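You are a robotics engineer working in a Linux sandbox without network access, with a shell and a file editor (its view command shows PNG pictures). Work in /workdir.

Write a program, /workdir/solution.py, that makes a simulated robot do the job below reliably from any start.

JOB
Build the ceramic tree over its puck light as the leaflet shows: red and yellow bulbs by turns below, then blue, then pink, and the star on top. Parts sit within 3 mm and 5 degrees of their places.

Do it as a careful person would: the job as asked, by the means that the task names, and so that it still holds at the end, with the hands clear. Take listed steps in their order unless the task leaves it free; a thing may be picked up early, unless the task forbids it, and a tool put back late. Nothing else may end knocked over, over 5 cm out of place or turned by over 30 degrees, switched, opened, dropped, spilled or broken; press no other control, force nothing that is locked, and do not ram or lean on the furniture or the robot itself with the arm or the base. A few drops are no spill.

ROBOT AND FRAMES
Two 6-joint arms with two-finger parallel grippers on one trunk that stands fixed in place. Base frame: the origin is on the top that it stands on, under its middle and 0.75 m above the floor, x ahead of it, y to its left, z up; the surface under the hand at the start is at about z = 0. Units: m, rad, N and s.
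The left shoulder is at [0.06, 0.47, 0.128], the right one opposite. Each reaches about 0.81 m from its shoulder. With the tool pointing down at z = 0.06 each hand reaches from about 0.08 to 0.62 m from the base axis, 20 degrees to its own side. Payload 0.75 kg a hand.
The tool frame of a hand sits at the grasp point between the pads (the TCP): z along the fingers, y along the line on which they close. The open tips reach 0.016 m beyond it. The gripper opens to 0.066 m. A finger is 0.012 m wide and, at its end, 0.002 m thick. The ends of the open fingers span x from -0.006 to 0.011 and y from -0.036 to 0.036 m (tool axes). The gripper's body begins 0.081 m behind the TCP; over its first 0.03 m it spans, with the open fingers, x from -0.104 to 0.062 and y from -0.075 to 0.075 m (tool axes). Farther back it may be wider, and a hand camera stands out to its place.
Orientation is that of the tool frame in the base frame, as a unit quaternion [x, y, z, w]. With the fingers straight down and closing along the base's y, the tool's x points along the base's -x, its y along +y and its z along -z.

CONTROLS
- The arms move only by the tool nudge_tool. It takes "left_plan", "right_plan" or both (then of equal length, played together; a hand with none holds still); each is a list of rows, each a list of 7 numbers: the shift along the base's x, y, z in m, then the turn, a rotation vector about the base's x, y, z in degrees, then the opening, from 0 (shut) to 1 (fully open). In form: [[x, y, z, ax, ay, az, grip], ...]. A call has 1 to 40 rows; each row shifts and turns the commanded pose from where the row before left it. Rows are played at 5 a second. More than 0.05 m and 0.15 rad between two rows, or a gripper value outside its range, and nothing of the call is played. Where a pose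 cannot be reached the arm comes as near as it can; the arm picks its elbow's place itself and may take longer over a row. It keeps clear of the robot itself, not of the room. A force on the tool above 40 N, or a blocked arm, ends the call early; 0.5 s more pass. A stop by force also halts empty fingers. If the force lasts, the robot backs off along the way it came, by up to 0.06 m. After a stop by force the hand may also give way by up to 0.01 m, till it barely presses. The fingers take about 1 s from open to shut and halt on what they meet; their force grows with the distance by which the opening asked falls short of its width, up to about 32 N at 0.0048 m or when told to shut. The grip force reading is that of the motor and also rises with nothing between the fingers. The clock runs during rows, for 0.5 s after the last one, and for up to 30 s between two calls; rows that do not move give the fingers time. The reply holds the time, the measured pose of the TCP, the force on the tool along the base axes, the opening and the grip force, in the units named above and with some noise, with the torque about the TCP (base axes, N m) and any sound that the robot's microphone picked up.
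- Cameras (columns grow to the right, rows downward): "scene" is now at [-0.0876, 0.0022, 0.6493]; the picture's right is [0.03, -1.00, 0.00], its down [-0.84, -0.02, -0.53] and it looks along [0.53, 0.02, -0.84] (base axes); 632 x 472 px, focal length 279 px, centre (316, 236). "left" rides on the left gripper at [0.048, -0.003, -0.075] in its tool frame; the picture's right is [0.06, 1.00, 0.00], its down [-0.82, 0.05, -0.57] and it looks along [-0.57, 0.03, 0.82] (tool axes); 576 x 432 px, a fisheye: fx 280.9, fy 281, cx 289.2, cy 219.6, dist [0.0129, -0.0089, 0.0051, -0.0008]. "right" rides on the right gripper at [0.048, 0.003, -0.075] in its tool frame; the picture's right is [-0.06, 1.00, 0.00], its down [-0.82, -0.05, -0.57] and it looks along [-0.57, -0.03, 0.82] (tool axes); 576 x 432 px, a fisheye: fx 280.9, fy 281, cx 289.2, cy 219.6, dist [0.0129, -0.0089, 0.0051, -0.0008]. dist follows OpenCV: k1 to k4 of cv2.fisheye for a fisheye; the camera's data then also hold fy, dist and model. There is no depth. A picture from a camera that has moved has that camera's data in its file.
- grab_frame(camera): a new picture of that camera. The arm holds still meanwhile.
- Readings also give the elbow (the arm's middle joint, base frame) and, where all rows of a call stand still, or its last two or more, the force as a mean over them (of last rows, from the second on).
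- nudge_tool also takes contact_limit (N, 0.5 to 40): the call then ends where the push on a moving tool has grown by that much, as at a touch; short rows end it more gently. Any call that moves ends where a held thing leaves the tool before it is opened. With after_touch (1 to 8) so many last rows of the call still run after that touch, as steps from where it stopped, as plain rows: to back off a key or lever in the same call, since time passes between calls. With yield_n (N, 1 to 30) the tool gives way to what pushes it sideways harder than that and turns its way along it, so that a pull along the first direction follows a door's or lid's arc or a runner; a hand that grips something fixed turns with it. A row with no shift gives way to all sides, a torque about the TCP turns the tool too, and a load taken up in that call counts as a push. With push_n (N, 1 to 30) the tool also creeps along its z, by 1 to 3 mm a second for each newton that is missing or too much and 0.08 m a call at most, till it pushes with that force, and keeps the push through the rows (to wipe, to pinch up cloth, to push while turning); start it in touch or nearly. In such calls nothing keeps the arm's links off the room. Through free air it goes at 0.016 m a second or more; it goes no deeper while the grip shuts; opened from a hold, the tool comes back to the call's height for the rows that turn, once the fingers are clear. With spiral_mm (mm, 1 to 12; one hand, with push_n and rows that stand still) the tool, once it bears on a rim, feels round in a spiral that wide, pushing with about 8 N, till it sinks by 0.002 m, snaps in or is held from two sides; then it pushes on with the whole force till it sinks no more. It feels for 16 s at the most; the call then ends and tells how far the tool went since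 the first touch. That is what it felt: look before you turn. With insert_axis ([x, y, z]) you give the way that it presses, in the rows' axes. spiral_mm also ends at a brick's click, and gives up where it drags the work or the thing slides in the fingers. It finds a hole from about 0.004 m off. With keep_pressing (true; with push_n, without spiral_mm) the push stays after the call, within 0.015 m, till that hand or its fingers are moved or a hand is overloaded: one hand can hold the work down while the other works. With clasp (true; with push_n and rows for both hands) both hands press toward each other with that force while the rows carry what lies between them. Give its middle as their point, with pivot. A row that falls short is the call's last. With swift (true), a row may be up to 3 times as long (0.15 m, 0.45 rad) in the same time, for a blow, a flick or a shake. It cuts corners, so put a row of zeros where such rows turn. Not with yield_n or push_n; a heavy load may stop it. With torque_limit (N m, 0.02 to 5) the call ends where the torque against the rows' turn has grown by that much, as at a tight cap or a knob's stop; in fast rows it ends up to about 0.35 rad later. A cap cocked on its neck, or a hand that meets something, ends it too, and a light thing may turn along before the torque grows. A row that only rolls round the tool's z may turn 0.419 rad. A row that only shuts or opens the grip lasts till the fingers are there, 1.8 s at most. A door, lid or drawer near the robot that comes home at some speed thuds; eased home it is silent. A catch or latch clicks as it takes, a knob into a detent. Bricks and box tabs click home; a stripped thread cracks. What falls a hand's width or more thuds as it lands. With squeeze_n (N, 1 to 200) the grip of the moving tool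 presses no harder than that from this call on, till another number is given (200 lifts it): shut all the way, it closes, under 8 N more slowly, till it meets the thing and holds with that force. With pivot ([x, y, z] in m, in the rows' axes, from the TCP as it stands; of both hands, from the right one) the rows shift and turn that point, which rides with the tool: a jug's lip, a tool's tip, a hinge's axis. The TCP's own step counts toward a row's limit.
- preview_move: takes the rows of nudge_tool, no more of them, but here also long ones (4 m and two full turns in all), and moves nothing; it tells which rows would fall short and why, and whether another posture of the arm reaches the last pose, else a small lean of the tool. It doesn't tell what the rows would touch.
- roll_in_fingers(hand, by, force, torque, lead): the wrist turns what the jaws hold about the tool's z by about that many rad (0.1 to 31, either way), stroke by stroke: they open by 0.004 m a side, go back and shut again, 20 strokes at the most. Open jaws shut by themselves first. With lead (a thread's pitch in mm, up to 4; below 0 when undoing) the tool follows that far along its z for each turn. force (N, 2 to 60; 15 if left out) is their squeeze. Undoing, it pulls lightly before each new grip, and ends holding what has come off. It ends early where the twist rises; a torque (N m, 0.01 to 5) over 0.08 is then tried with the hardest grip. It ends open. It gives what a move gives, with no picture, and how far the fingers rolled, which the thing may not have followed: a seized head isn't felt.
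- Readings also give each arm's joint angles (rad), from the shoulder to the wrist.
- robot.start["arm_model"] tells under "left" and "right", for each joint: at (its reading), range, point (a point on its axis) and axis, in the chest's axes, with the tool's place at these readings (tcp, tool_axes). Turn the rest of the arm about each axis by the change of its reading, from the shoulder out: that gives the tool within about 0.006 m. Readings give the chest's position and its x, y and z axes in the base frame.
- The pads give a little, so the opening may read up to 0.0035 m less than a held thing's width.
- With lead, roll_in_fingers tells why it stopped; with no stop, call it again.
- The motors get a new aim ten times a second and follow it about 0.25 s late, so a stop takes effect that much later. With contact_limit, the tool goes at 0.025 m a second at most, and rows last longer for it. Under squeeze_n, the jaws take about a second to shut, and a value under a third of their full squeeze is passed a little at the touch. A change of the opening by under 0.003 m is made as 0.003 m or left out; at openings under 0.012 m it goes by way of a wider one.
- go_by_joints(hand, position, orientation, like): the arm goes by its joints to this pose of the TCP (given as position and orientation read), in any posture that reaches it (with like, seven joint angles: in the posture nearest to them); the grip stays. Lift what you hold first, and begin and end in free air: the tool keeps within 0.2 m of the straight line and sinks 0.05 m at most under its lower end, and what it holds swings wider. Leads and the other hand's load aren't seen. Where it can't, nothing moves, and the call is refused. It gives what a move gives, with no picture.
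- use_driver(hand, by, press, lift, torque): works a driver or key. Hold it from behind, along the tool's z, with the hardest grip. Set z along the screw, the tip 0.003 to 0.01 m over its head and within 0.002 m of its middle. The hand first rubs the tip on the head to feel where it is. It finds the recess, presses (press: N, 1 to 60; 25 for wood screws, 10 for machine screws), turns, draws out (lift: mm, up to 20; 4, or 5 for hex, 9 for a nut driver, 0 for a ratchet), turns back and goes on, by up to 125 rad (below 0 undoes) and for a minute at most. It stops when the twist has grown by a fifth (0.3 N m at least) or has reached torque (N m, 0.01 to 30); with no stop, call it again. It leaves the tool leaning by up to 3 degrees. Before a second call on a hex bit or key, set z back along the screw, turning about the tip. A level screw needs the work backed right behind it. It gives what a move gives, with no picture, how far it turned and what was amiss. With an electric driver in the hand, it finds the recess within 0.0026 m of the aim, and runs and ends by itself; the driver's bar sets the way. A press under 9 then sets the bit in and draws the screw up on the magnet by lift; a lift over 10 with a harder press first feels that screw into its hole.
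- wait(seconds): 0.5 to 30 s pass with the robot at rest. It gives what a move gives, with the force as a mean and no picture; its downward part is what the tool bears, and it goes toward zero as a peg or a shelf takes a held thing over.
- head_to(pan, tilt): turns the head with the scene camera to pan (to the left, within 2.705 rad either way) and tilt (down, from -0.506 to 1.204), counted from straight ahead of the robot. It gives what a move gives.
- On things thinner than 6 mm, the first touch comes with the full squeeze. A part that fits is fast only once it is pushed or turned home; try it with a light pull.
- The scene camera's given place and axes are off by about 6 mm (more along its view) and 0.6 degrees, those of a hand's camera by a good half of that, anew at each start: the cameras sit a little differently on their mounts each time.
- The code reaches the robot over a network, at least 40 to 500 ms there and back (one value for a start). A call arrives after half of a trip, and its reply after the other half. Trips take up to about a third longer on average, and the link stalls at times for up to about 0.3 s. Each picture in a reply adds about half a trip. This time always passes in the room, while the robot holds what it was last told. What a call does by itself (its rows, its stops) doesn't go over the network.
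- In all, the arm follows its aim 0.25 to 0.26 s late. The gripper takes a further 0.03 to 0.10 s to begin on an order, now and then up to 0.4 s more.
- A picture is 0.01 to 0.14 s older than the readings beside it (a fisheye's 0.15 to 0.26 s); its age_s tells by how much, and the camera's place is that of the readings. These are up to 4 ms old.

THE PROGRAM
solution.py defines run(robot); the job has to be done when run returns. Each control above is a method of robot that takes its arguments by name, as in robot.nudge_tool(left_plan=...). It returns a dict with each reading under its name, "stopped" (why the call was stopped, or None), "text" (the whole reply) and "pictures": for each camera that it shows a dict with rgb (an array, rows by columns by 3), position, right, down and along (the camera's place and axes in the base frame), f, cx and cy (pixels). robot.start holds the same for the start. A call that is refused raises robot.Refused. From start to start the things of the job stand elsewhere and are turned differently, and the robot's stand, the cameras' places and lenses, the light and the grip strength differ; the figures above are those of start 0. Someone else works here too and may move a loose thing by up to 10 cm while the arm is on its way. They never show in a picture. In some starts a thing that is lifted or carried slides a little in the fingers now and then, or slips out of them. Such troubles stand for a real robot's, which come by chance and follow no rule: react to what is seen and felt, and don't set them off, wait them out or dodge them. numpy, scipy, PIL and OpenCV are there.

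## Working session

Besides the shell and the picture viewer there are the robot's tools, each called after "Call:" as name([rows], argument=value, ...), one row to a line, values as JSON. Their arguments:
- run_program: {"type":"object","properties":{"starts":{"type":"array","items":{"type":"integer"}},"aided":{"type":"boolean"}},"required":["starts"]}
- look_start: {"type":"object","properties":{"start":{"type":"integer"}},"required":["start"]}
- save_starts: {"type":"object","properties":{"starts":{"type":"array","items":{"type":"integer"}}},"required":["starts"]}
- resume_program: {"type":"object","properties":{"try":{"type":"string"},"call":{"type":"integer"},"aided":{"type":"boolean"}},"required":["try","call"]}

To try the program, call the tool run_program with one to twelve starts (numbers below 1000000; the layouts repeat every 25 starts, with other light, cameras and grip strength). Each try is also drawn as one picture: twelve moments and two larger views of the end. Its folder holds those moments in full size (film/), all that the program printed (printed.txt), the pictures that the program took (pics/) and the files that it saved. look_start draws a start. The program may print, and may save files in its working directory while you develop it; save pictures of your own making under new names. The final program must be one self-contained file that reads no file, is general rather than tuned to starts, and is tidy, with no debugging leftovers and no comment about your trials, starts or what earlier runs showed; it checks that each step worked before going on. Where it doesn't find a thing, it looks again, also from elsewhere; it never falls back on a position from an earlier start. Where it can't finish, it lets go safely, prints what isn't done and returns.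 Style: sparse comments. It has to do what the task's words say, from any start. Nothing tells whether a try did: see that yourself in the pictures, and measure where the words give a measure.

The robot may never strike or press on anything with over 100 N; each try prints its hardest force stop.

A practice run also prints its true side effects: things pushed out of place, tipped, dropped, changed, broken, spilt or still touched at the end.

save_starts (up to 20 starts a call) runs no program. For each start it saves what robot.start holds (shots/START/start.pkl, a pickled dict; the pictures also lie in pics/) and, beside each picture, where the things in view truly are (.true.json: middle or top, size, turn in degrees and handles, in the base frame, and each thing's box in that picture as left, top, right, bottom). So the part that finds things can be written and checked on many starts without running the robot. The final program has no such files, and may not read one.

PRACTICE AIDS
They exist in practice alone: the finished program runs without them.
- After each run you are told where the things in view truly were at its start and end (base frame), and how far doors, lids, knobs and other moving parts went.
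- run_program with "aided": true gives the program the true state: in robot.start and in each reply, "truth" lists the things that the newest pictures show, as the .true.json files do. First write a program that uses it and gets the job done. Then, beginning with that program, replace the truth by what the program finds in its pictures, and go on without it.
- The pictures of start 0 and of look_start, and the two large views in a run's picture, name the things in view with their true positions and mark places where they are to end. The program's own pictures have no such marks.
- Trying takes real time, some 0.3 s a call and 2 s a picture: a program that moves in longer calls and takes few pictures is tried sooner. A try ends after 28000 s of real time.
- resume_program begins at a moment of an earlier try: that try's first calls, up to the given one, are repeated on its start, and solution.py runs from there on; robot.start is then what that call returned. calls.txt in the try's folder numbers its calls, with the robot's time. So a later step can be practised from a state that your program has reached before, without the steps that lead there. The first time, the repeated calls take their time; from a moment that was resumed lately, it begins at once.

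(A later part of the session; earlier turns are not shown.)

```bash
cd /workdir; cat runs/038_start122/log.txt | cut -c1-220 | head -150
```

```text
   move travel l [341.6 453.8 303.5] err [ 1.6  2.6  3.5 -1.  -0.1  0. ] w 66.0 F [ 0.9 -0.9  0.7] 3.5  
   move travel r [ 337.5 -451.3  301.8] err [-2.5 -0.1  1.8  0.6 -0.3  0.1] w 66.0 F [ 0.3  0.9 -0.9] 6.4  
STEP calibrate_cameras [] 6.4
STEP calibrate ['left'] 6.4
   move travel l [219.6 227.1 168.6] err [ 0.3 -0.8 -0.8  0.4  0.1 -0.3] w 66.0 F [ 0.1 -0.5 -0.4] 10.9  
 view 0 look_at/study left 10.9 dt 0.0 crept [0. 0. 0.]
  note_holes ('large tier', True, array([211.3, 243.1,  -0. ,  -0. ,  -0. , -11.3]), array([-0. ,  0. ,  0. ,  0.8,  2.8, -0. ]))
  sight ('large tier', True, array([211.3, 243.1,  -0. ,  -0. ,  -0. , -11.3]), 'moved', array([ -1.4,   5.1,  -0. ,  -0. ,  -0. , -11.3]))
   move travel l [200.5 240.4 170.5] err [ 0.3  0.   1.1 -0.2 -0.3 -0. ] w 66.0 F [0.5 0.  1. ] 14.9  
 view 1 look_at/study left 14.9 dt 0.0 crept [0. 0. 0.]
  note_holes ('large tier', True, array([209.8, 243.6,   0. ,  -0. ,   0. , -12.5]), array([-0. , -0. ,  0.1,  1. ,  3.1, -1.2]))
  sight ('large tier', True, array([209.8, 243.6,   0. ,  -0. ,   0. , -12.5]), 'moved', array([-1.5,  0.5,  0. , -0. ,  0. , -1.1]))
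   move travel l [215.8 250.9 169.5] err [-0.9 -2.   0.1 -0.3 -0.1  0.1] w 66.0 F [ 0.3 -0.3  0.1] 20.6  
 view 2 look_at/study left 20.6 dt 0.0 crept [0. 0. 0.]
  note_holes ('large tier', True, array([209.3, 243.8,   0. ,  -0. ,   0.1, -12.6]), array([-0. , -0.1,  0.1,  1.1,  3.2, -1.3]))
  sight ('large tier', True, array([209.3, 243.8,   0. ,  -0. ,   0.1, -12.6]), 'moved', array([-0.4,  0.2,  0. , -0. ,  0. , -0.1]))
   move travel l [178.2 290.5 158.7] err [ 0.1 -0.7  1.3 -0.4 -0.4 -0.3] w 66.0 F [ 1.  -1.1  0.1] 25.5  
 view 3 look_at/study left 25.5 dt 0.0 crept [0. 0. 0.]
  note_holes ('large tier', True, array([210.5, 242.7,  -0. ,  -0. ,   0. , -11.8]), array([-0. ,  0. , -0.1,  1.1,  3. , -0.6]))
  sight ('large tier', True, array([210.5, 242.7,  -0. ,  -0. ,   0. , -11.8]), 'moved', array([ 1.2, -1.2, -0. , -0. , -0. ,  0.7]))
STEP measure_base ['left'] 6.4
   move travel l [303.1 -52.3 123.3] err [ 1.1  0.6  0.4 -0.2 -0.3  0. ] w 66.0 F [ 1.3 -2.7  0.7] 30.3  
 view 4 look_at/study left 30.3 dt 0.0 crept [0. 0. 0.]
  note_base (True, array([297.4, -54.1,  -0. ,   0. ,   0. ,   0. ]))
  sight ('base', True, array([297.4, -54.1,  -0. ,   0. ,   0. ,   0. ]), 'moved', array([-4.8, -0.8, -0. ,  0. ,  0. ,  0. ]))
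   move travel l [285.2 -52.5 117.3] err [ 0.4  0.3 -4.7  0.7  0.1  0.2] w 66.0 F [-0.4  3.7 -1.7] 33.9  
 view 5 look_at/study left 33.9 dt 0.0 crept [0. 0. 0.]
  note_base (True, array([297.3, -52.9,   0.1,  -0. ,  -0. ,   0. ]))
  sight ('base', True, array([297.3, -52.9,   0.1,  -0. ,  -0. ,   0. ]), 'moved', array([-0.1,  1.1,  0.1, -0. , -0. ,  0. ]))
STEP calibrate ['right'] 6.4
   move travel l [338.1 450.3 298.3] err [-1.9 -0.9 -1.7 -0.1 -0.1  0.3] w 66.0 F [-1.9  0.  -0.3] 39.6  
   move travel r [451.2 -64.4 148. ] err [ 0.3 -0.1  4.   0.3  0.4  0.1] w 66.0 F [-4.3 -4.  -0.7] 43.7  
 view 6 look_at/study right 43.7 dt 0.0 crept [0. 0. 0.]
  note_holes ('small tier', True, array([468.8, -69.4,   0. ,   0. ,   0. ,   8.5]), array([ 0.1,  0.1,  0.1, -3.8, -0.7, -0.1]))
  sight ('small tier', True, array([468.8, -69.4,   0. ,   0. ,   0. ,   8.5]), 'moved', array([ 13.1, -10.1,   0. ,   0. ,   0. ,   8.5]))
   move travel r [471.3 -76.4 139.2] err [ 2.   0.1 -4.8 -0.1  0.3 -0.1] w 66.0 F [1.9 0.3 0.4] 46.9  
 view 7 look_at/study right 48.2 dt 1.3 crept [ 0.1 -0.   0. ]
  note_holes ('small tier', True, array([468.9, -67.9,   0. ,   0. ,   0. ,   9.3]), array([ 0.1,  0.1,  0.2, -3.6, -1. , -0.9]))
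  sight ('small tier', True, array([468.9, -67.9,   0. ,   0. ,   0. ,   9.3]), 'moved', array([ 0.1,  1.5, -0. ,  0. ,  0. ,  0.8]))
   move travel r [447.5 -59.  130.5] err [  1.9  -2.2 -10.6  -1.    0.6   0. ] w 66.0 F [-0.3  0.  -1.2] 53.5  
 view 8 look_at/study right 56.1 dt 2.6 crept [-0.2 -0.1  1.1]
  note_holes ('small tier', True, array([468.8, -67.3,  -0. ,   0. ,  -0. ,  10. ]), array([ 0.1,  0.2, -0. , -3.5, -0.9, -1.7]))
  sight ('small tier', True, array([468.8, -67.3,  -0. ,   0. ,  -0. ,  10. ]), 'moved', array([-0.1,  0.6, -0. ,  0. , -0. ,  0.7]))
   move travel r [439.9 -98.  136.9] err [ 2.4  0.1  1.8  0.3 -0.3 -0.3] w 66.0 F [ 2.   2.4 -0.1] 60.9  
 view 9 look_at/study right 60.9 dt 0.0 crept [0. 0. 0.]
  note_holes ('small tier', True, array([468.2, -67.5,  -0. ,   0.1,   0. ,  10.8]), array([ 0.1, -0.1,  0.5, -3.4, -1.2, -2.4]))
  sight ('small tier', True, array([468.2, -67.5,  -0. ,   0.1,   0. ,  10.8]), 'moved', array([-0.6, -0.2, -0. ,  0. ,  0. ,  0.8]))
STEP measure_base ['right'] 60.9
   move travel r [297.4 -54.8 125.2] err [ 0.2 -1.6  2.1 -0.1 -0.1 -0. ] w 66.0 F [-0.3 -0.4  0.9] 63.6  
 view 10 look_at/study right 63.6 dt 0.0 crept [0. 0. 0.]
  note_base (True, array([304.9, -49.5,   0.1,  -0. ,   0. ,   0. ]))
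  sight ('base', True, array([304.9, -49.5,   0.1,  -0. ,   0. ,   0. ]), 'moved', array([ 7.5,  3.4, -0. , -0. ,  0. ,  0. ]))
   move travel r [311.8 -60.4 118.8] err [ 0.8  0.2 -3.1  0.1  0.2 -0. ] w 66.0 F [0.9 1.5 0.1] 67.2  
 view 11 look_at/study right 67.2 dt 0.0 crept [0. 0. 0.]
  note_base (True, array([305.1, -49.4,   0.1,  -0. ,   0. ,   0. ]))
  sight ('base', True, array([305.1, -49.4,   0.1,  -0. ,   0. ,   0. ]), 'moved', array([ 0.2,  0.1,  0. , -0. ,  0. ,  0. ]))
STEP survey_rack [] 67.2
   move travel r [ 263.7 -276.2  140.8] err [ 0.7  1.9  3.3  0.4 -0.6 -0. ] w 66.0 F [0.5 1.2 0.7] 71.3  
 view 12 look_at/survey_rack right 71.3 dt 0.0 crept [0. 0. 0.]
   move travel r [ 245.3 -316.2  138.7] err [ 0.6 -0.8  1.2  0.1 -0.1 -0.1] w 66.0 F [0.3 1.  1.2] 75.2  
 view 13 look_at/survey_rack right 75.2 dt 0.0 crept [0. 0. 0.]
   move travel r [ 268.7 -254.   133. ] err [-0.1 -1.1 -4.5 -0.6  0.5  0.1] w 66.0 F [-0.6  0.5 -0.6] 81.1  
 view 14 look_at/survey_rack right 81.1 dt 0.0 crept [0. 0. 0.]
  note_holes ('rack', True, array([ 263.8, -285.8,   -0.4,   -0. ,    0. ,    0.8]), array([ 2. , -0. ,  0.5, -3.4, -1.3, -2.5]))
  note_holes ('rack', True, array([ 264. , -285.7,   -0.5,   -0. ,   -0. ,    1. ]), array([ 2. , -0. ,  0.5, -3.4, -1.3, -2.7]))
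  note_holes ('rack', True, array([ 263.8, -285.5,   -0.5,   -0. ,    0. ,    1.2]), array([ 2. , -0. ,  0.5, -3.4, -1.3, -2.9]))
STEP survey_bulbs [] 81.1
   move travel r [ 377.5 -141.   107.7] err [ 0.5 -1.6  1.7  0.1 -0.3 -0. ] w 66.0 F [-0.5 -0.5 -0.1] 85.8  
 view 15 look_at/inspect right 85.8 dt 0.0 crept [0. 0. 0.]
  sight ('yellow bulb', np.True_, array([ 371.6, -143. ,   -0. ,    0. ,    0. ,    0. ]), 'moved', array([ 2.9,  5. , -0. ,  0. ,  0. ,  0. ]))
   move travel r [ 451.8 -310.7  104.2] err [ 1.1  0.1 -1.8 -0.   0.2  0.1] w 66.0 F [1.1 0.3 0.8] 88.8  
 view 16 look_at/inspect right 88.8 dt 0.0 crept [0. 0. 0.]
  sight ('blue bulb', np.True_, array([ 441.2, -308. ,   -0. ,    0. ,    0. ,    0. ]), 'moved', array([ 1.6,  7.3, -0. ,  0. ,  0. ,  0. ]))
   move travel r [ 118.6 -347.1  103.8] err [ 0.7 -0.8  1.1  0.5 -0.4  0.2] w 66.0 F [-0.8 -0.6  0.4] 93.8  
 view 17 look_at/inspect right 93.8 dt 0.0 crept [0. 0. 0.]
  sight ('blue bulb', np.True_, array([ 113. , -368.8,   -0. ,    0. ,    0. ,    0. ]), 'moved', array([ 6.4,  1.7, -0. ,  0. ,  0. ,  0. ]))
   move travel r [  64.7 -266.8  105.2] err [ 0.6  0.2 -0.8 -0.9 -0.  -0.1] w 66.0 F [ 0.4  1.4 -0.5] 97.2  
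 view 18 look_at/inspect right 97.2 dt 0.0 crept [0. 0. 0.]
  sight ('red bulb', np.True_, array([  69. , -279.7,   -0. ,    0. ,    0. ,    0. ]), 'moved', array([ 5.2, -0.8, -0. ,  0. ,  0. ,  0. ]))
   move travel r [ 104.4 -165.4  104.7] err [ 1.9 -2.  -1.3 -0.2 -0.  -0.1] w 66.0 F [-0.7  0.5 -1. ] 99.8  
 view 19 look_at/inspect right 99.8 dt 0.0 crept [0. 0. 0.]
  sight ('blue bulb', np.True_, array([ 103.3, -174.9,   -0. ,    0. ,    0. ,    0. ]), 'moved', array([ 2.5,  0.3, -0. ,  0. ,  0. ,  0. ]))
   move travel r [128.8 -57.1 105.5] err [-0.3 -0.9 -0.5  0.1 -0.1 -0. ] w 66.0 F [-1.3 -0.4  0.5] 103.2  
 view 20 look_at/inspect right 103.2 dt 0.0 crept [0. 0. 0.]
  sight ('red bulb', np.True_, array([129. , -66.9,   0. ,   0. ,   0. ,   0. ]), 'moved', array([1.9, 1.1, 0. , 0. , 0. , 0. ]))
STEP clear_site [] 103.2
STEP fit_puck [] 103.2
   move travel r [ 340.  -452.9  300.8] err [ 0.  -1.7  0.7 -0.  -0.  -0. ] w 66.0 F [-1.2  0.8 -2.6] 108.6  
   move travel l [165.3  75.7 104.2] err [-1.3  0.8  1.7 -0.3 -0.  -0.2] w 66.0 F [-0.4  0.5 -0.9] 112.9  
 view 21 look_at/inspect left 112.9 dt 0.0 crept [0. 0. 0.]
  sight ('puck light', True, array([163.4,  88.6,   0. ,   0. ,   0. ,   0. ]), 'moved', array([-0.1,  2.1,  0. ,  0. ,  0. ,  0. ]))
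  plan ('puck light', np.float64(0.32), 'right', 0)
   move travel l [339.6 449.4 299.6] err [-0.4 -1.9 -0.4  0.2  0.2 -0.3] w 66.0 F [-2.   0.5 -2. ] 117.8  
   move travel r [163.9  88.3  75.5] err [ 0.4 -2.2  3.9  0.3 -0.4 -0. ] w 53.0 F [-1.5 -4.4  0.2] 123.1  
 view 22 approach/pick right 125.7 dt 2.6 crept [-0.4  0.8 -0.5]
  sight ('puck light', True, array([162.2,  88.4,  -0. ,   0. ,   0. ,   0. ]), 'moved', array([-1.2, -0.2, -0. ,  0. ,  0. ,  0. ]))
   move settle r [161.4  91.1  57.8] err [-0.8  0.8 -4.7 -0.3  0.   0.2] w 53.0 F [-1.  -6.2 -0.6] 128.4  
   move close_on r [164.2  91.1  42.4] err [ 2.   0.7  1.9 -0.  -0.  -0.2] w 53.0 F [-1.3 -5.2 -0.7] 130.2  
   move settle r [163.6  91.7  36.2] err [ 1.4  1.3 -0.2  0.3  0.1  0. ] w 53.0 F [1.7 4.9 0.7] 131.6  
   move settle r [161.7  88.7  33.4] err [-0.5 -1.6 -3.1 -0.6  0.1  0.1] w 53.0 F [-0.3 -3.5 -1.4] 133.0  
   move settle r [161.7  91.6  34.8] err [-0.4  1.3 -1.7  0.2 -0.  -0.2] w 53.0 F [ 3.   5.8 -0.5] 134.4  
   move close_on r [161.9  90.3  33.1] err [0. 0. 0. 0. 0. 0.] w 35.7 F [0.4 0.9 0.9] 136.2  
   move pick r [161.8  90.1  50.4] err [-0.4 -0.3  1.9 -0.1 -0.  -0.1] w 35.4 F [ 0.7  2.6 -1. ] 138.6  
   move pick r [161.8  91.4  78.4] err [-0.3  1.   6.9  0.5 -0.1  0.1] w 35.4 F [-1.8 -3.8 -2. ] 140.2  
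TROUBLE the puck light cannot be put in place as it is held
   move recover r [161.9  91.6  78.8] err [0. 0. 0. 0. 0. 0.] w 35.4 F [-0.5 -1.9 -1.7] 141.2  
   move travel r [201.    2.5  70.5] err [ 0.4  0.6 -0.6  0.2 -0.2 -0.1] w 35.4 F [ 0.4  1.4 -0.8] 145.7  
   move set_down r [201.5   3.6  42.5] err [ 0.9  1.6  9.3  0.8 -0.6  0. ] w 35.4 F [ 1.5 -2.1  1.9] 148.5  
   move let_go r [201.4   3.3  42.8] err [-0.1 -0.4  0.2 -0.3 -0.3 -0.1] w 35.4 F [ 0.8  0.6 -1.4] 149.7  
   move let_go r [201.2   3.1  43.7] err [0. 0. 0. 0. 0. 0.] w 47.5 F [ 0.5 -2.6 -1.6] 151.1  
   move let_go r [201.1   4.1  80. ] err [-0.   0.9  1.2 -0.1 -0.4 -0.3] w 47.5 F [ 0.9  1.5 -0.2] 153.5  
STEP fit_puck [] 153.5
   move travel r [312.9 -37.9 117.3] err [ 1.4  0.9  6.1  0.2 -0.4 -0. ] w 66.0 F [ 0.5 -0.2 -0.4] 155.5  
 view 23 look_at/inspect right 155.5 dt 0.0 crept [0. 0. 0.]
  note_base (True, array([305.3, -49.3,   0.2,  -0. ,   0. ,  -0. ]))
  sight ('base', True, array([305.3, -49.3,   0.2,  -0. ,   0. ,  -0. ]), 'moved', array([-0.1, -0.1,  0. ,  0. , -0. , -0. ]))
   move travel r [201.5   9.4 103.3] err [-2.  -2.1  0.8  0.3  0.  -0.1] w 66.0 F [-1.1 -2.6 -1.2] 158.0  
 view 24 look_at/inspect right 158.0 dt 0.0 crept [0. 0. 0.]
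  sight ('puck light', True, array([200.7,   0.5,   0. ,   0. ,   0. ,   0. ]), 'moved', array([0.7, 0.5, 0. , 0. , 0. , 0. ]))
  plan ('puck light', np.float64(0.07), 'right', 0)
   move travel r [201.5   3.6  70.8] err [ 0.2  1.2 -0.7  0.  -0.1 -0.1] w 52.3 F [0.2 0.3 0.4] 160.3  
 view 25 approach/pick right 160.3 dt 0.0 crept [0. 0. 0.]
  sight ('puck light', True, array([201.1,   0.9,   0. ,   0. ,   0. ,   0. ]), 'moved', array([0.4, 0.4, 0. , 0. , 0. , 0. ]))
   move settle r [200.1   2.9  62.8] err [-1.6  0.2  0.3  0.   0.1 -0.1] w 52.3 F [1.3 2.4 1. ] 163.0  
   move close_on r [199.8   1.2  41. ] err [-1.9 -1.6  0.5  0.  -0.  -0. ] w 52.3 F [-1.  -0.9 -0.7] 164.9  
   move settle r [200.2   2.1  37. ] err [-1.6 -0.7  0.5 -0.2 -0.   0. ] w 52.3 F [-0.5 -1.2  0.3] 166.3  
   move settle r [200.5   3.1  36.5] err [-1.2  0.3  0.   0.  -0.  -0. ] w 52.3 F [-1.  -2.  -0.5] 167.7  
   move settle r [201.2   3.2  34.8] err [-0.5  0.4 -1.7 -0.1 -0.   0.5] w 52.3 F [-0.6  0.6 -0.5] 169.1  
   move close_on r [201.4   4.1  34.6] err [0. 0. 0. 0. 0. 0.] w 35.5 F [ 1.3  0.2 -0.2] 171.1  
   move pick r [201.6   3.5  46.1] err [-0.   0.7 -2.4  0.2 -0.2 -0.1] w 35.5 F [ 0.5  0.2 -1.8] 172.7  
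   move pick r [200.7   3.7  70.1] err [-0.9  0.9 -1.4  0.2 -0.1  0.1] w 35.5 F [ 0.7  1.5 -1. ] 174.5  
   move travel r [306.1 -46.  108.8] err [-1.   0.7  4.1  0.3 -0.1 -0. ] w 35.5 F [-0.6 -1.3 -0.5] 177.9  
 view 26 aim/lower right 177.9 dt 0.0 crept [0. 0. 0.]
  measure_held (True, 'grip point', array([ 3. , -0.2,  7.9]), 'change', array([-0.2, -0.2, -0.7,  0. ,  0. ,  0. ]))
   move lower r [308.1 -48.   90.3] err [ 1.2 -1.2 -0.7 -0.1  0.1  0.1] w 35.5 F [ 0.5  0.8 -1. ] 180.6  
   move settle r [305.3 -46.6  88.5] err [-1.6  0.2 -0.5 -0.1  0.   0.1] w 35.5 F [0.7 2.4 0.8] 182.0  
   move settle r [305.9 -45.9  89.5] err [-1.   0.9  0.4  0.1  0.1 -0. ] w 35.5 F [-0.2  1.3 -0.6] 183.4  
   move settle r [308.3 -47.2  89.1] err [ 1.4 -0.5  0.   0.1  0.   0.1] w 35.5 F [-1.  -1.2 -0.5] 184.8  
   move settle r [307.4 -47.1  89.1] err [ 0.5 -0.4  0.1  0.   0.1  0.1] w 35.5 F [-1.1 -2.1 -0.8] 186.2  
   move sink r [306.3 -46.4  70.2] err [-0.5  0.4  1.1  0.2 -0.2  0.2] w 35.5 F [-1.7 -3.1  0.4] 188.8  
  SINK puck light True [-0.5  0.4  1.1  0.2 -0.1  0.2]
   move let_go r [305.8 -46.2  70.4] err [-0.5  0.1  0.2 -0.1  0.1  0.1] w 35.5 F [-1.4 -2.5 -0.7] 190.0  
   move let_go r [305.5 -45.4  70.4] err [0. 0. 0. 0. 0. 0.] w 47.5 F [ 0.2 -1.2 -0.8] 191.4  
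   move let_go r [304.2 -43.4 103.5] err [-1.2  2.  -1.9 -0.2  0.1  0.3] w 47.5 F [ 0.6  0.6 -0.6] 193.8  
 view 27 install/fit_puck right 193.8 dt 0.0 crept [0. 0. 0.]
  sight ('puck light', True, array([304.4, -48.4,  35.2,   0. ,   0. ,   0. ]), 'moved', array([-0.9,  0.9,  0. ,  0. ,  0. ,  0. ]))
STEP fit_tier ['large tier'] 193.8
   move travel r [ 339.2 -450.2  300.2] err [-0.8  1.   0.2 -0.1  0.4  0.4] w 47.5 F [-1.9 -0.4 -2.7] 198.6  
   move travel l [221.1 233.8 161.8] err [-0.1 -1.2  2.4 -0.1 -0.   0. ] w 66.0 F [-0.3 -0.6  0.1] 201.6  
 view 28 look_at/inspect left 201.6 dt 0.0 crept [0. 0. 0.]
```

```bash
cd /workdir; grep -nE "TROUBLE|STEP|SINK|twist|redo|plan " runs/038_start122/log.txt | cut -c1-200 | head -90; echo ------; grep -nE "TROUBLE|STEP|SINK|twist|redo" runs/038_start132/log.txt | cut -c1-200 | head -80
```

```text
3:STEP calibrate_cameras [] 6.4
4:STEP calibrate ['left'] 6.4
21:STEP measure_base ['left'] 6.4
30:STEP calibrate ['right'] 6.4
48:STEP measure_base ['right'] 60.9
57:STEP survey_rack [] 67.2
67:STEP survey_bulbs [] 81.1
86:STEP clear_site [] 103.2
87:STEP fit_puck [] 103.2
92:  plan ('puck light', np.float64(0.32), 'right', 0)
105:TROUBLE the puck light cannot be put in place as it is held
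112:STEP fit_puck [] 153.5
120:  plan ('puck light', np.float64(0.07), 'right', 0)
141:  SINK puck light True [-0.5  0.4  1.1  0.2 -0.1  0.2]
147:STEP fit_tier ['large tier'] 193.8
153:  plan ('large tier', np.float64(0.5), 'left', 10)
175:  SINK large tier True [-0.3  1.5  1.9  0.2  0.1  0.2]
195:STEP fit_bulbs [] 260.7
196:STEP fit_bulb ['large tier'] 260.7
197:   move plan r [295.  -44.4 196.7] err [0. 0. 0. 0. 0. 0.] w 29.6 F [2.1 2.3 0.5] 264.0  
198:   move plan l [339.7 447.  300.8] err [0. 0. 0. 0. 0. 0.] w 28.2 F [-0.9 -0.3 -1.1] 265.6  
199:  plan ('red bulb', np.float64(0.19), 'right', 0)
200:  plan ('red bulb', np.float64(0.19), 'right', 0)
201:  plan ('red bulb', np.float64(0.18), 'right', 0)
202:  plan ('red bulb', np.float64(0.19), 'right', 0)
203:  plan ('red bulb', np.float64(0.19), 'right', 0)
228:  SINK red bulb True [ 0.4  0.4  0.4  0.1 -0.  -0. ]
234:STEP fit_bulb ['large tier'] 312.6
235:  plan ('yellow bulb', np.float64(0.69), 'right', 10)
236:  plan ('yellow bulb', np.float64(0.58), 'right', 10)
237:  plan ('yellow bulb', np.float64(0.64), 'right', 10)
238:  plan ('yellow bulb', np.float64(0.69), 'right', 10)
239:  plan ('yellow bulb', np.float64(0.69), 'right', 10)
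264:  SINK yellow bulb True [-0.  -0.1  0.8  0.5  0.1  0.1]
271:STEP fit_bulb ['large tier'] 355.6
272:  plan ('red bulb', np.float64(0.22), 'right', 0)
273:  plan ('red bulb', np.float64(0.22), 'right', 0)
274:  plan ('red bulb', np.float64(0.22), 'right', 0)
275:  plan ('red bulb', np.float64(0.22), 'right', 0)
296:  SINK red bulb True [ 0.6  0.5  1.2  0.3 -0.1 -0.1]
302:STEP fit_bulb ['large tier'] 392.1
303:  plan ('yellow bulb', np.float64(0.15), 'right', 0)
304:  plan ('yellow bulb', np.float64(0.19), 'right', 0)
305:  plan ('yellow bulb', np.float64(0.15), 'right', 0)
306:  plan ('yellow bulb', np.float64(0.15), 'right', 0)
326:  SINK yellow bulb True [ 0.1 -0.6  0.6 -0.2  0.2  0. ]
332:STEP fit_bulb ['large tier'] 427.8
333:  plan ('red bulb', np.float64(0.01), 'right', 0)
334:  plan ('red bulb', np.float64(0.01), 'right', 0)
335:  plan ('red bulb', np.float64(0.01), 'right', 0)
358:  SINK red bulb True [-0.6 -0.2  0.9  0.1  0.1  0. ]
364:STEP fit_bulb ['large tier'] 468.8
365:  plan ('yellow bulb', np.float64(0.17), 'right', 0)
366:  plan ('yellow bulb', np.float64(0.17), 'right', 0)
367:  plan ('yellow bulb', np.float64(0.17), 'right', 0)
389:  SINK yellow bulb True [-0.4 -1.2  0.5 -0.  -0.   0.2]
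423:STEP fit_tier ['medium tier'] 512.9
429:  plan ('medium tier', np.float64(1.04), 'left', 20)
449:  SINK medium tier True [ 0.7  1.1  2.1  0.  -0.1  0.1]
469:STEP fit_bulbs [] 572.9
470:STEP fit_bulb ['medium tier'] 572.9
471:   move plan r [299.5 -46.5 236. ] err [0. 0. 0. 0. 0. 0.] w 29.6 F [-0.9 -1.3 -2.5] 576.6  
472:  plan ('blue bulb', np.float64(14.25), 'right', 32)
473:  plan ('blue bulb', inf, None, None)
474:  plan ('blue bulb', np.float64(14.22), 'right', 32)
475:  plan ('blue bulb', np.float64(14.26), 'right', 32)
476:  plan ('blue bulb', np.float64(14.23), 'right', 32)
477:  plan ('blue bulb', np.float64(14.22), 'right', 32)
478:  plan ('blue bulb', np.float64(8.11), 'right', 32)
479:  plan ('blue bulb', np.float64(8.11), 'right', 32)
501:STEP fit_bulb ['medium tier'] 632.3
505:  plan ('blue bulb', np.float64(0.64), 'left', 0)
506:  plan ('blue bulb', np.float64(0.56), 'right', 0)
507:  plan ('blue bulb', np.float64(0.56), 'right', 0)
508:  plan ('blue bulb', np.float64(0.58), 'right', 0)
509:  plan ('blue bulb', np.float64(0.56), 'right', 0)
510:  plan ('blue bulb', np.float64(0.64), 'left', 0)
511:  plan ('blue bulb', np.float64(0.64), 'left', 0)
536:  SINK blue bulb True [ 0.  -0.   0.6  0.  -0.   0.2]
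543:STEP fit_bulb ['medium tier'] 642.0
544:  plan ('blue bulb', np.float64(0.2), 'right', 0)
545:  plan ('blue bulb', np.float64(0.2), 'right', 0)
546:  plan ('blue bulb', np.float64(0.22), 'right', 0)
547:  plan ('blue bulb', np.float64(0.2), 'right', 0)
548:  plan ('blue bulb', np.float64(0.2), 'right', 0)
549:  plan ('blue bulb', np.float64(0.2), 'right', 0)
571:  SINK blue bulb True [ 0.9  1.6  2.8  0.  -0.1  0. ]
578:STEP fit_bulb ['medium tier'] 732.4
579:  plan ('blue bulb', np.float64(0.2), 'right', 0)
580:  plan ('blue bulb', np.float64(0.22), 'right', 0)
------
3:STEP calibrate_cameras [] 8.7
4:STEP calibrate ['left'] 8.7
21:STEP measure_base ['left'] 8.7
30:STEP calibrate ['right'] 8.7
48:STEP measure_base ['right'] 63.0
57:STEP survey_rack [] 69.1
67:STEP survey_bulbs [] 83.0
83:STEP clear_site [] 102.5
104:STEP fit_puck [] 137.3
125:  SINK puck light True [-0.2 -0.3  1.3  0.  -0.  -0.2]
131:STEP fit_tier ['large tier'] 171.0
155:  SINK large tier True [-0.7 -0.1  1.3 -0.  -0.1  0. ]
175:STEP fit_bulbs [] 232.9
176:STEP fit_bulb ['large tier'] 232.9
205:  SINK red bulb True [-0.1 -0.   0.4  0.1  0.  -0. ]
211:STEP fit_bulb ['large tier'] 276.7
236:  SINK yellow bulb True [-0.6  0.3  2.5 -0.   0.2  0.1]
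242:STEP fit_bulb ['large tier'] 317.1
272:  SINK red bulb True [ 0.1  0.6  2.6  0.4 -0.2  0. ]
279:STEP fit_bulb ['large tier'] 367.1
304:  SINK yellow bulb True [-0.6 -0.2  0.3  0.2  0.1 -0. ]
310:STEP fit_bulb ['large tier'] 404.8
335:  SINK red bulb True [-0.4  0.2  3.1  0.2 -0.2 -0. ]
341:STEP fit_bulb ['large tier'] 444.0
366:  SINK yellow bulb True [-0.5 -0.9  2.5 -0.   0.1  0. ]
400:STEP fit_tier ['medium tier'] 490.2
425:  SINK medium tier True [-0.4  0.5  2.6 -0.2  0.1 -0.1]
445:STEP fit_bulbs [] 547.9
446:STEP fit_bulb ['medium tier'] 547.9
474:STEP fit_bulb ['medium tier'] 590.1
505:  SINK blue bulb True [-0.1 -0.3  2.8  0.1 -0.3 -0.1]
511:STEP fit_bulb ['medium tier'] 637.8
538:  SINK blue bulb True [-0.1 -0.1  1.1 -0.2  0.1 -0. ]
544:STEP fit_bulb ['medium tier'] 680.7
573:  SINK blue bulb True [-0.1 -0.5  0.2  0.2 -0.1 -0.1]
579:STEP fit_bulb ['medium tier'] 725.0
606:  SINK blue bulb True [-0.5 -0.3  1.  -0.1  0.  -0.1]
612:STEP fit_bulb ['medium tier'] 763.8
634:  SINK blue bulb False [-0.3  0.4  7.   0.1  0.1 -0.2]
646:  SINK blue bulb True [-0.4  0.5  0.9  0.3  0.   0. ]
700:STEP fit_tier ['small tier'] 817.2
727:  SINK small tier True [ 1.  -0.1  1.9  0.1 -0.2 -0. ]
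747:STEP fit_tier ['small tier'] 880.0
771:  SINK small tier True [ 0.1  0.1 -0.1 -0.  -0.  -0.1]
790:STEP fit_bulbs [] 931.0
791:STEP fit_bulb ['small tier'] 931.0
815:  SINK pink bulb True [-0.1  0.7  2.6 -0.1 -0.   0.1]
821:STEP fit_bulb ['small tier'] 969.6
844:  SINK pink bulb True [ 0.3  0.1  2.  -0.2  0.2  0. ]
850:STEP fit_bulb ['small tier'] 1010.5
873:  SINK pink bulb True [-0.7 -0.7  3.1 -0.1  0.1 -0. ]
939:STEP fit_star [] 1055.5
961:  SINK star True [ 0.6  0.1  0.3 -0.  -0.  -0.1]
```

```bash
cd /workdir; cat src/i_tree.py
```

```text
# ---------------------------------------------------------------- the job

CROWN = 0.135


class Job(Builder):
    """The steps of the job. Each tells whether it is done, and may be tried again."""
    retrying = False

    # ---- getting ready

    def overview(self):
        """Finds the rough places of the parts whose places are not known."""
        views = self.wide_views()
        while any(thing.T is None for thing in self.parts):
            view = next(views, None)
            if view is None:
                raise GiveUp('not found: ' + ', '.join(thing.name for thing in self.parts if thing.T is None))
            first = view.dist is None and not self.things
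            self.spot(view)
            if first:
                self.cards = spot_cards(view, classes(view))
                self.landmarks = [(thing, thing.place) for thing in (self.base, self.rack) if thing.T is not None]

    def calibrate_cameras(self):
        for arm in (self.left, self.right):
            picture = self.robot.start['pictures'][arm.side]
            for _ in range(3):
                found = locate_camera(picture, arm.nominal_mount, arm.width)
                if found:
                    self.calibration.add_prior(arm.index[6:], *found)
                    break
                self.travel(arm, tool_pose(arm.place * [0.8, 0.8, 1], 0.0))
                picture = self.robot.grab_frame(camera=arm.side)['pictures'][arm.side]
        return True

    def study(self, arm, thing, height, distance, wanted, sides):
        """Looks at a part from several sides. Tells whether it was seen."""
        seen = 0
        for turn, pitch in sides:
            if self.sight(self.look_at(arm, apply(thing.T, height * UP), distance, turn, pitch), thing):
                seen += 1
            else:
                self.find(thing)
            if seen == wanted:
                break
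        return seen > 0

    def calibrate(self, arm):
        tier = min(self.tiers, key=lambda t: norm(t.place - arm.chain.shoulder) - 2 * t.radius)
        sides = (0, 0), (70, 10), (-70, 10), (0, 30), (40, 0), (-40, 20), (110, 0), (-110, 0)
        return self.study(arm, tier, 0.035, 0.09 + 0.6 * tier.radius, 4, sides)

    def measure_base(self, arm):
        if self.calibration.links(arm, self.base.body):
            return True
        return self.study(arm, self.base, COLLAR_TOP[0, 2], 0.07, 2, ((0, 10), (60, 20), (-60, 20), (0, 30), (100, 0)))

    def survey_rack(self):
        arm = self.arms_for(self.rack.place)[0]
        views = [self.look_at(arm, apply(self.rack.T, [0, along, RACK_TOP]), 0.12, turn)
                 for turn, along in ((0, 0), (80, -0.04), (-80, 0.04))]
        self.rack.put(measure_rack(views, self.rack.T))
        if sum(self.note_holes(view, self.rack, least=3) for view in views) < 2:
            self.rack.put(None)
            return False
        for view in views:
            view.refresh()
            if not self.star.sure:
                self.note_star(view)
        for bulb in self.loose(self.star.colour):
            if not self.star.sure and self.rack.covers(bulb.place, 0.02):
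                self.note_star(self.look_at(arm, bulb.middle, 0.08, -30, 20))
        for view in views:
            self.note_bulbs(view)
        return True

    def survey_bulbs(self):
        colours = [colour for tier in self.tiers for colour in tier.colours]
        for colour in HUES:
            self.find_bulbs(colour, colours.count(colour))
        return True

    # ---- things that lie on their sides

    def handy(self, thing, T):
        """Whether the right hand can take a thing up at a slant if it lies so."""
        grasp = thing.grasps()[0][1][0]
        tool = shifted(T, 0.003 * UP) @ grasp
        cost = self.rate(self.right, tool, hand_points(thing.span(grasp) + PLAY), self.room(thing), RISE)
        return cost < 1.5 and self.right.reaches(T @ grasp)

    def spare_places(self):
        return [p for p in self.free_places(self.right, 0.03) if norm(p - self.base.place) > CROWN + 0.02][:90:3]

    def lay_elsewhere(self, thing):
        for place in self.spare_places():
            for turn in (0, 30, -30, 60, -60, 90, -90):
                T = thing.laid(place, self.right.azimuth(place) + np.pi + turn * DEG)
                raised = shifted(T, 0.003 * UP)
                if self.handy(thing, T) and self.plan(thing, raised, thing.flat_grasps())[1]:
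                    self.set_down(self.pick(thing, raised, thing.flat_grasps()), T)
                    return
        raise Trouble('the %s cannot be taken where it lies' % thing.name)

    def stand_elsewhere(self, bulb):
        """Stands a bulb on the open table, where it can be gripped anew."""
        for place in self.spare_places()[:4]:
            raised = frame(place + 0.003 * UP)
            if self.plan(bulb, raised)[1]:
                arm = self.pick(bulb, raised)
                self.measure_held(arm.look())
                self.set_down(arm, frame(place))
                return
        raise Trouble('the %s cannot be taken where it is' % bulb.name)

    def clear_site(self):
        """Moves away lying bulbs that the large tier would overhang."""
        while True:
            self.inspect_bulbs()
            near = [bulb for bulb in self.bulbs if bulb.lying and norm(bulb.middle - self.base.place) < CROWN]
            if not near:
                return True
            self.lay_elsewhere(near[0])

    # ---- the puck and the tiers

    def check_base(self):
        """Both arms must have seen the base where it stands, for that ties their calibrations together."""
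        if self.retrying:
            self.find(self.base)
        return self.measure_base(self.left) and self.measure_base(self.right)

    def fit_puck(self):
        if not self.check_base():
            return False
        if not self.puck.sure:
            self.find(self.puck)
        if not self.sight(self.install(self.puck), self.puck):
            self.find(self.puck)
        done = norm(self.puck.place - self.goal(self.puck)[:3, 3]) < 0.003
        self.base.where = self.puck.where = 'tree' if done else 'table'
        return done

    def askew(self, tier):
        return wrap(yaw_of(tier.T) - yaw_of(self.goal(tier)), tier.symmetry)

    def fit_tier(self, tier):
        if tier.where != 'tree':
            self.find(tier)
            if tier is self.tiers[0] and tier.place[2] < 0.01 and not self.check_base():
                return False
            self.sight(self.install(tier), tier)
        seen = 0
        for turn in (0, 70, -70, 35, -35):
            seen += self.sight(self.look_at(self.right, tier.middle, 0.08 + 0.6 * tier.radius, turn, 10), tier)
            if seen == 3:
                break
        miss = norm(tier.place - self.goal(tier)[:3, 3])
        if tier.sure and miss < 0.003 and max(tilt_of(tier.T), abs(self.askew(tier))) < 3 * DEG:
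            return True
        tier.where = 'table'
        return False

    # ---- the bulbs and the star

    def empty(self, tier):
        taken = [thing.socket[1] for thing in self.fitted(tier)]
        return [k for k in range(len(tier.colours)) if tier.where == 'tree' and k not in taken]

    def seated(self, view, thing):
        """True if a bulb or the star is seen in its socket, False if the socket is seen empty, else None."""
        if self.open_socket(view, *thing.socket, 0.002) is not None:
            return False
        freedom = freedoms((2, 2, 0), (0, 0, 5 if thing is self.star else 0))
        quality, T = measure_coloured(view, thing, thing.T, 0.003, freedom)
        miss = norm(difference(T, thing.T) * [1, 1, 1, 0, 0, 0.05])
        return True if miss < 0.003 and quality > thing.least_quality - 0.05 else None

    def confirm(self, thing, view=None):
        """Checks that a bulb or the star sits in its socket, from other sides while there is doubt."""
        tier = thing.socket[0]
        looks = (self.look_at(self.right, thing.middle, 0.07, turn, 10) for turn in (0, 60, -60, 110, -110))
        for view in itertools.chain([view] if view else [], looks):
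            self.note_turn(view, tier)
            verdict = self.seated(view, thing)
            if verdict is not None:
                break
        if not verdict:
            thing.put(self.landing(thing, shifted(thing.T, 0.04 * unit(thing.place - tier.place))))
        return bool(verdict)

    def turns_up(self, tier, k):
        """Whether a missing bulb has dropped into the socket k."""
        bulb = Bulb(tier.colours[k])
        bulb.socket = tier, k
        bulb.put(tier.seat(k), True, 'tree')
        if self.confirm(bulb):
            self.bulbs.append(bulb)
        return bulb in self.bulbs

    def fit_ornament(self, thing, tier, socket):
        thing.socket = tier, socket
        cost = self.plan(thing, self.goal(thing))[0]
        if cost > 6 and thing.lying and not self.handy(thing, thing.T):
            self.lay_elsewhere(thing)
        elif cost > 12 and thing is not self.star:
            self.stand_elsewhere(thing)
        else:
            return self.confirm(thing, self.install(thing))
        return False

    def fit_bulb(self, tier):
        """Awkward bulbs go first, into the sockets that suit them; the others fill the far sockets first."""
        colours = [tier.colours[k] for k in self.empty(tier)]
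        if not colours:
            return True
        colour = max(sorted(colours), key=colours.count)
        goals = {k: tier.seat(k) for k in self.empty(tier) if tier.colours[k] == colour}
        self.inspect_bulbs()
        if len(self.loose(colour)) < len(goals) and any(self.turns_up(tier, k) for k in goals):
            return True
        self.find_bulbs(colour, len(goals))
        bulbs = sorted(self.loose(colour), key=lambda b: (not b.lying, norm(b.place - self.base.place)))
        if not bulbs:
            raise GiveUp('a %s bulb was not found' % colour)
        for bulb in bulbs:
            if bulb.lying or self.right.near(bulb.place, -0.02):
                cost, socket = min((self.plan(bulb, goal)[0], k) for k, goal in goals.items())
                if bulb.lying or cost < np.inf:
                    return self.fit_ornament(bulb, tier, socket)
        socket = max(goals, key=lambda k: norm(goals[k][:3, 3] - self.right.chain.shoulder))
        return self.fit_ornament(min(bulbs, key=lambda bulb: max(self.plan(bulb, goals[socket])[0], 3)), tier, socket)

    def aligned(self, tier):
        """Whether a tier may stay as it is. If fitting its bulbs has turned it, it is turned back."""
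        askew, limit = self.askew(tier), max(2.8 * DEG - abs(yaw_of(self.goal(tier))), 1.6 * DEG)
        if abs(askew) < limit or tier.twists > 2:
            return True
        tier.twists += 1
        self.twist(tier, -askew)
        return False

    def fit_bulbs(self):
        """Fills all sockets of the tree as far as it is built, and looks it over."""
        for tier in self.tiers:
            while self.empty(tier):
                self.attempt(partial(self.fit_bulb, tier))
        built = [tier for tier in self.tiers if tier.where == 'tree']
        for turn in (40, -40):
            view = self.look_at(self.right, built[-1].middle, 0.13, turn, 20)
            for tier in built:
                self.note_turn(view, tier)
                doubtful = [thing for thing in self.fitted(tier) if self.seated(view, thing) is False]
                if not all([self.confirm(thing) for thing in doubtful]):
                    return False
        return self.star.where == 'tree' or self.aligned(built[-1])

    def fit_star(self):
        if self.star.where != 'tree':
            if not self.star.sure:
                self.find(self.star)
            if not self.fit_ornament(self.star, self.tiers[-1], 3):
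                return False
        return self.fit_bulbs()

    # ---- the whole

    def steps(self):
        looks = [self.calibrate_cameras]
        for arm in (self.left, self.right):
            looks += [partial(self.calibrate, arm), partial(self.measure_base, arm)]
        steps = [(None, step) for step in looks + [self.survey_rack, self.survey_bulbs, self.clear_site]]
        steps.append((self.puck.name, self.fit_puck))
        for tier in self.tiers:
            steps += [(tier.name, partial(self.fit_tier, tier)), ('bulbs of the ' + tier.name, self.fit_bulbs)]
        return steps + [(self.star.name, self.fit_star)]

    def attempt(self, step):
        for tried in range(8):
            self.retrying = tried > 0
            try:
                if self.retrying:
                    self.recover()
                self.overview()
                if step():
                    return
            except (Trouble, self.robot.Refused) as trouble:
                print('Trouble: %s.' % trouble)
        raise GiveUp('a step failed again and again')


def run(robot):
    job = Job(robot)
    steps = job.steps()
    try:
        while steps:
            job.attempt(steps[0][1])
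            steps.pop(0)
        print('The tree is built.')
    except GiveUp as reason:
        print('Gave up: %s. Not done: %s.' % (reason, ', '.join(name for name, _ in steps if name)))
    finally:
        for action in (job.recover, partial(job.park, job.right), partial(job.park, job.left)):
            with suppress(Trouble):
                action()
```

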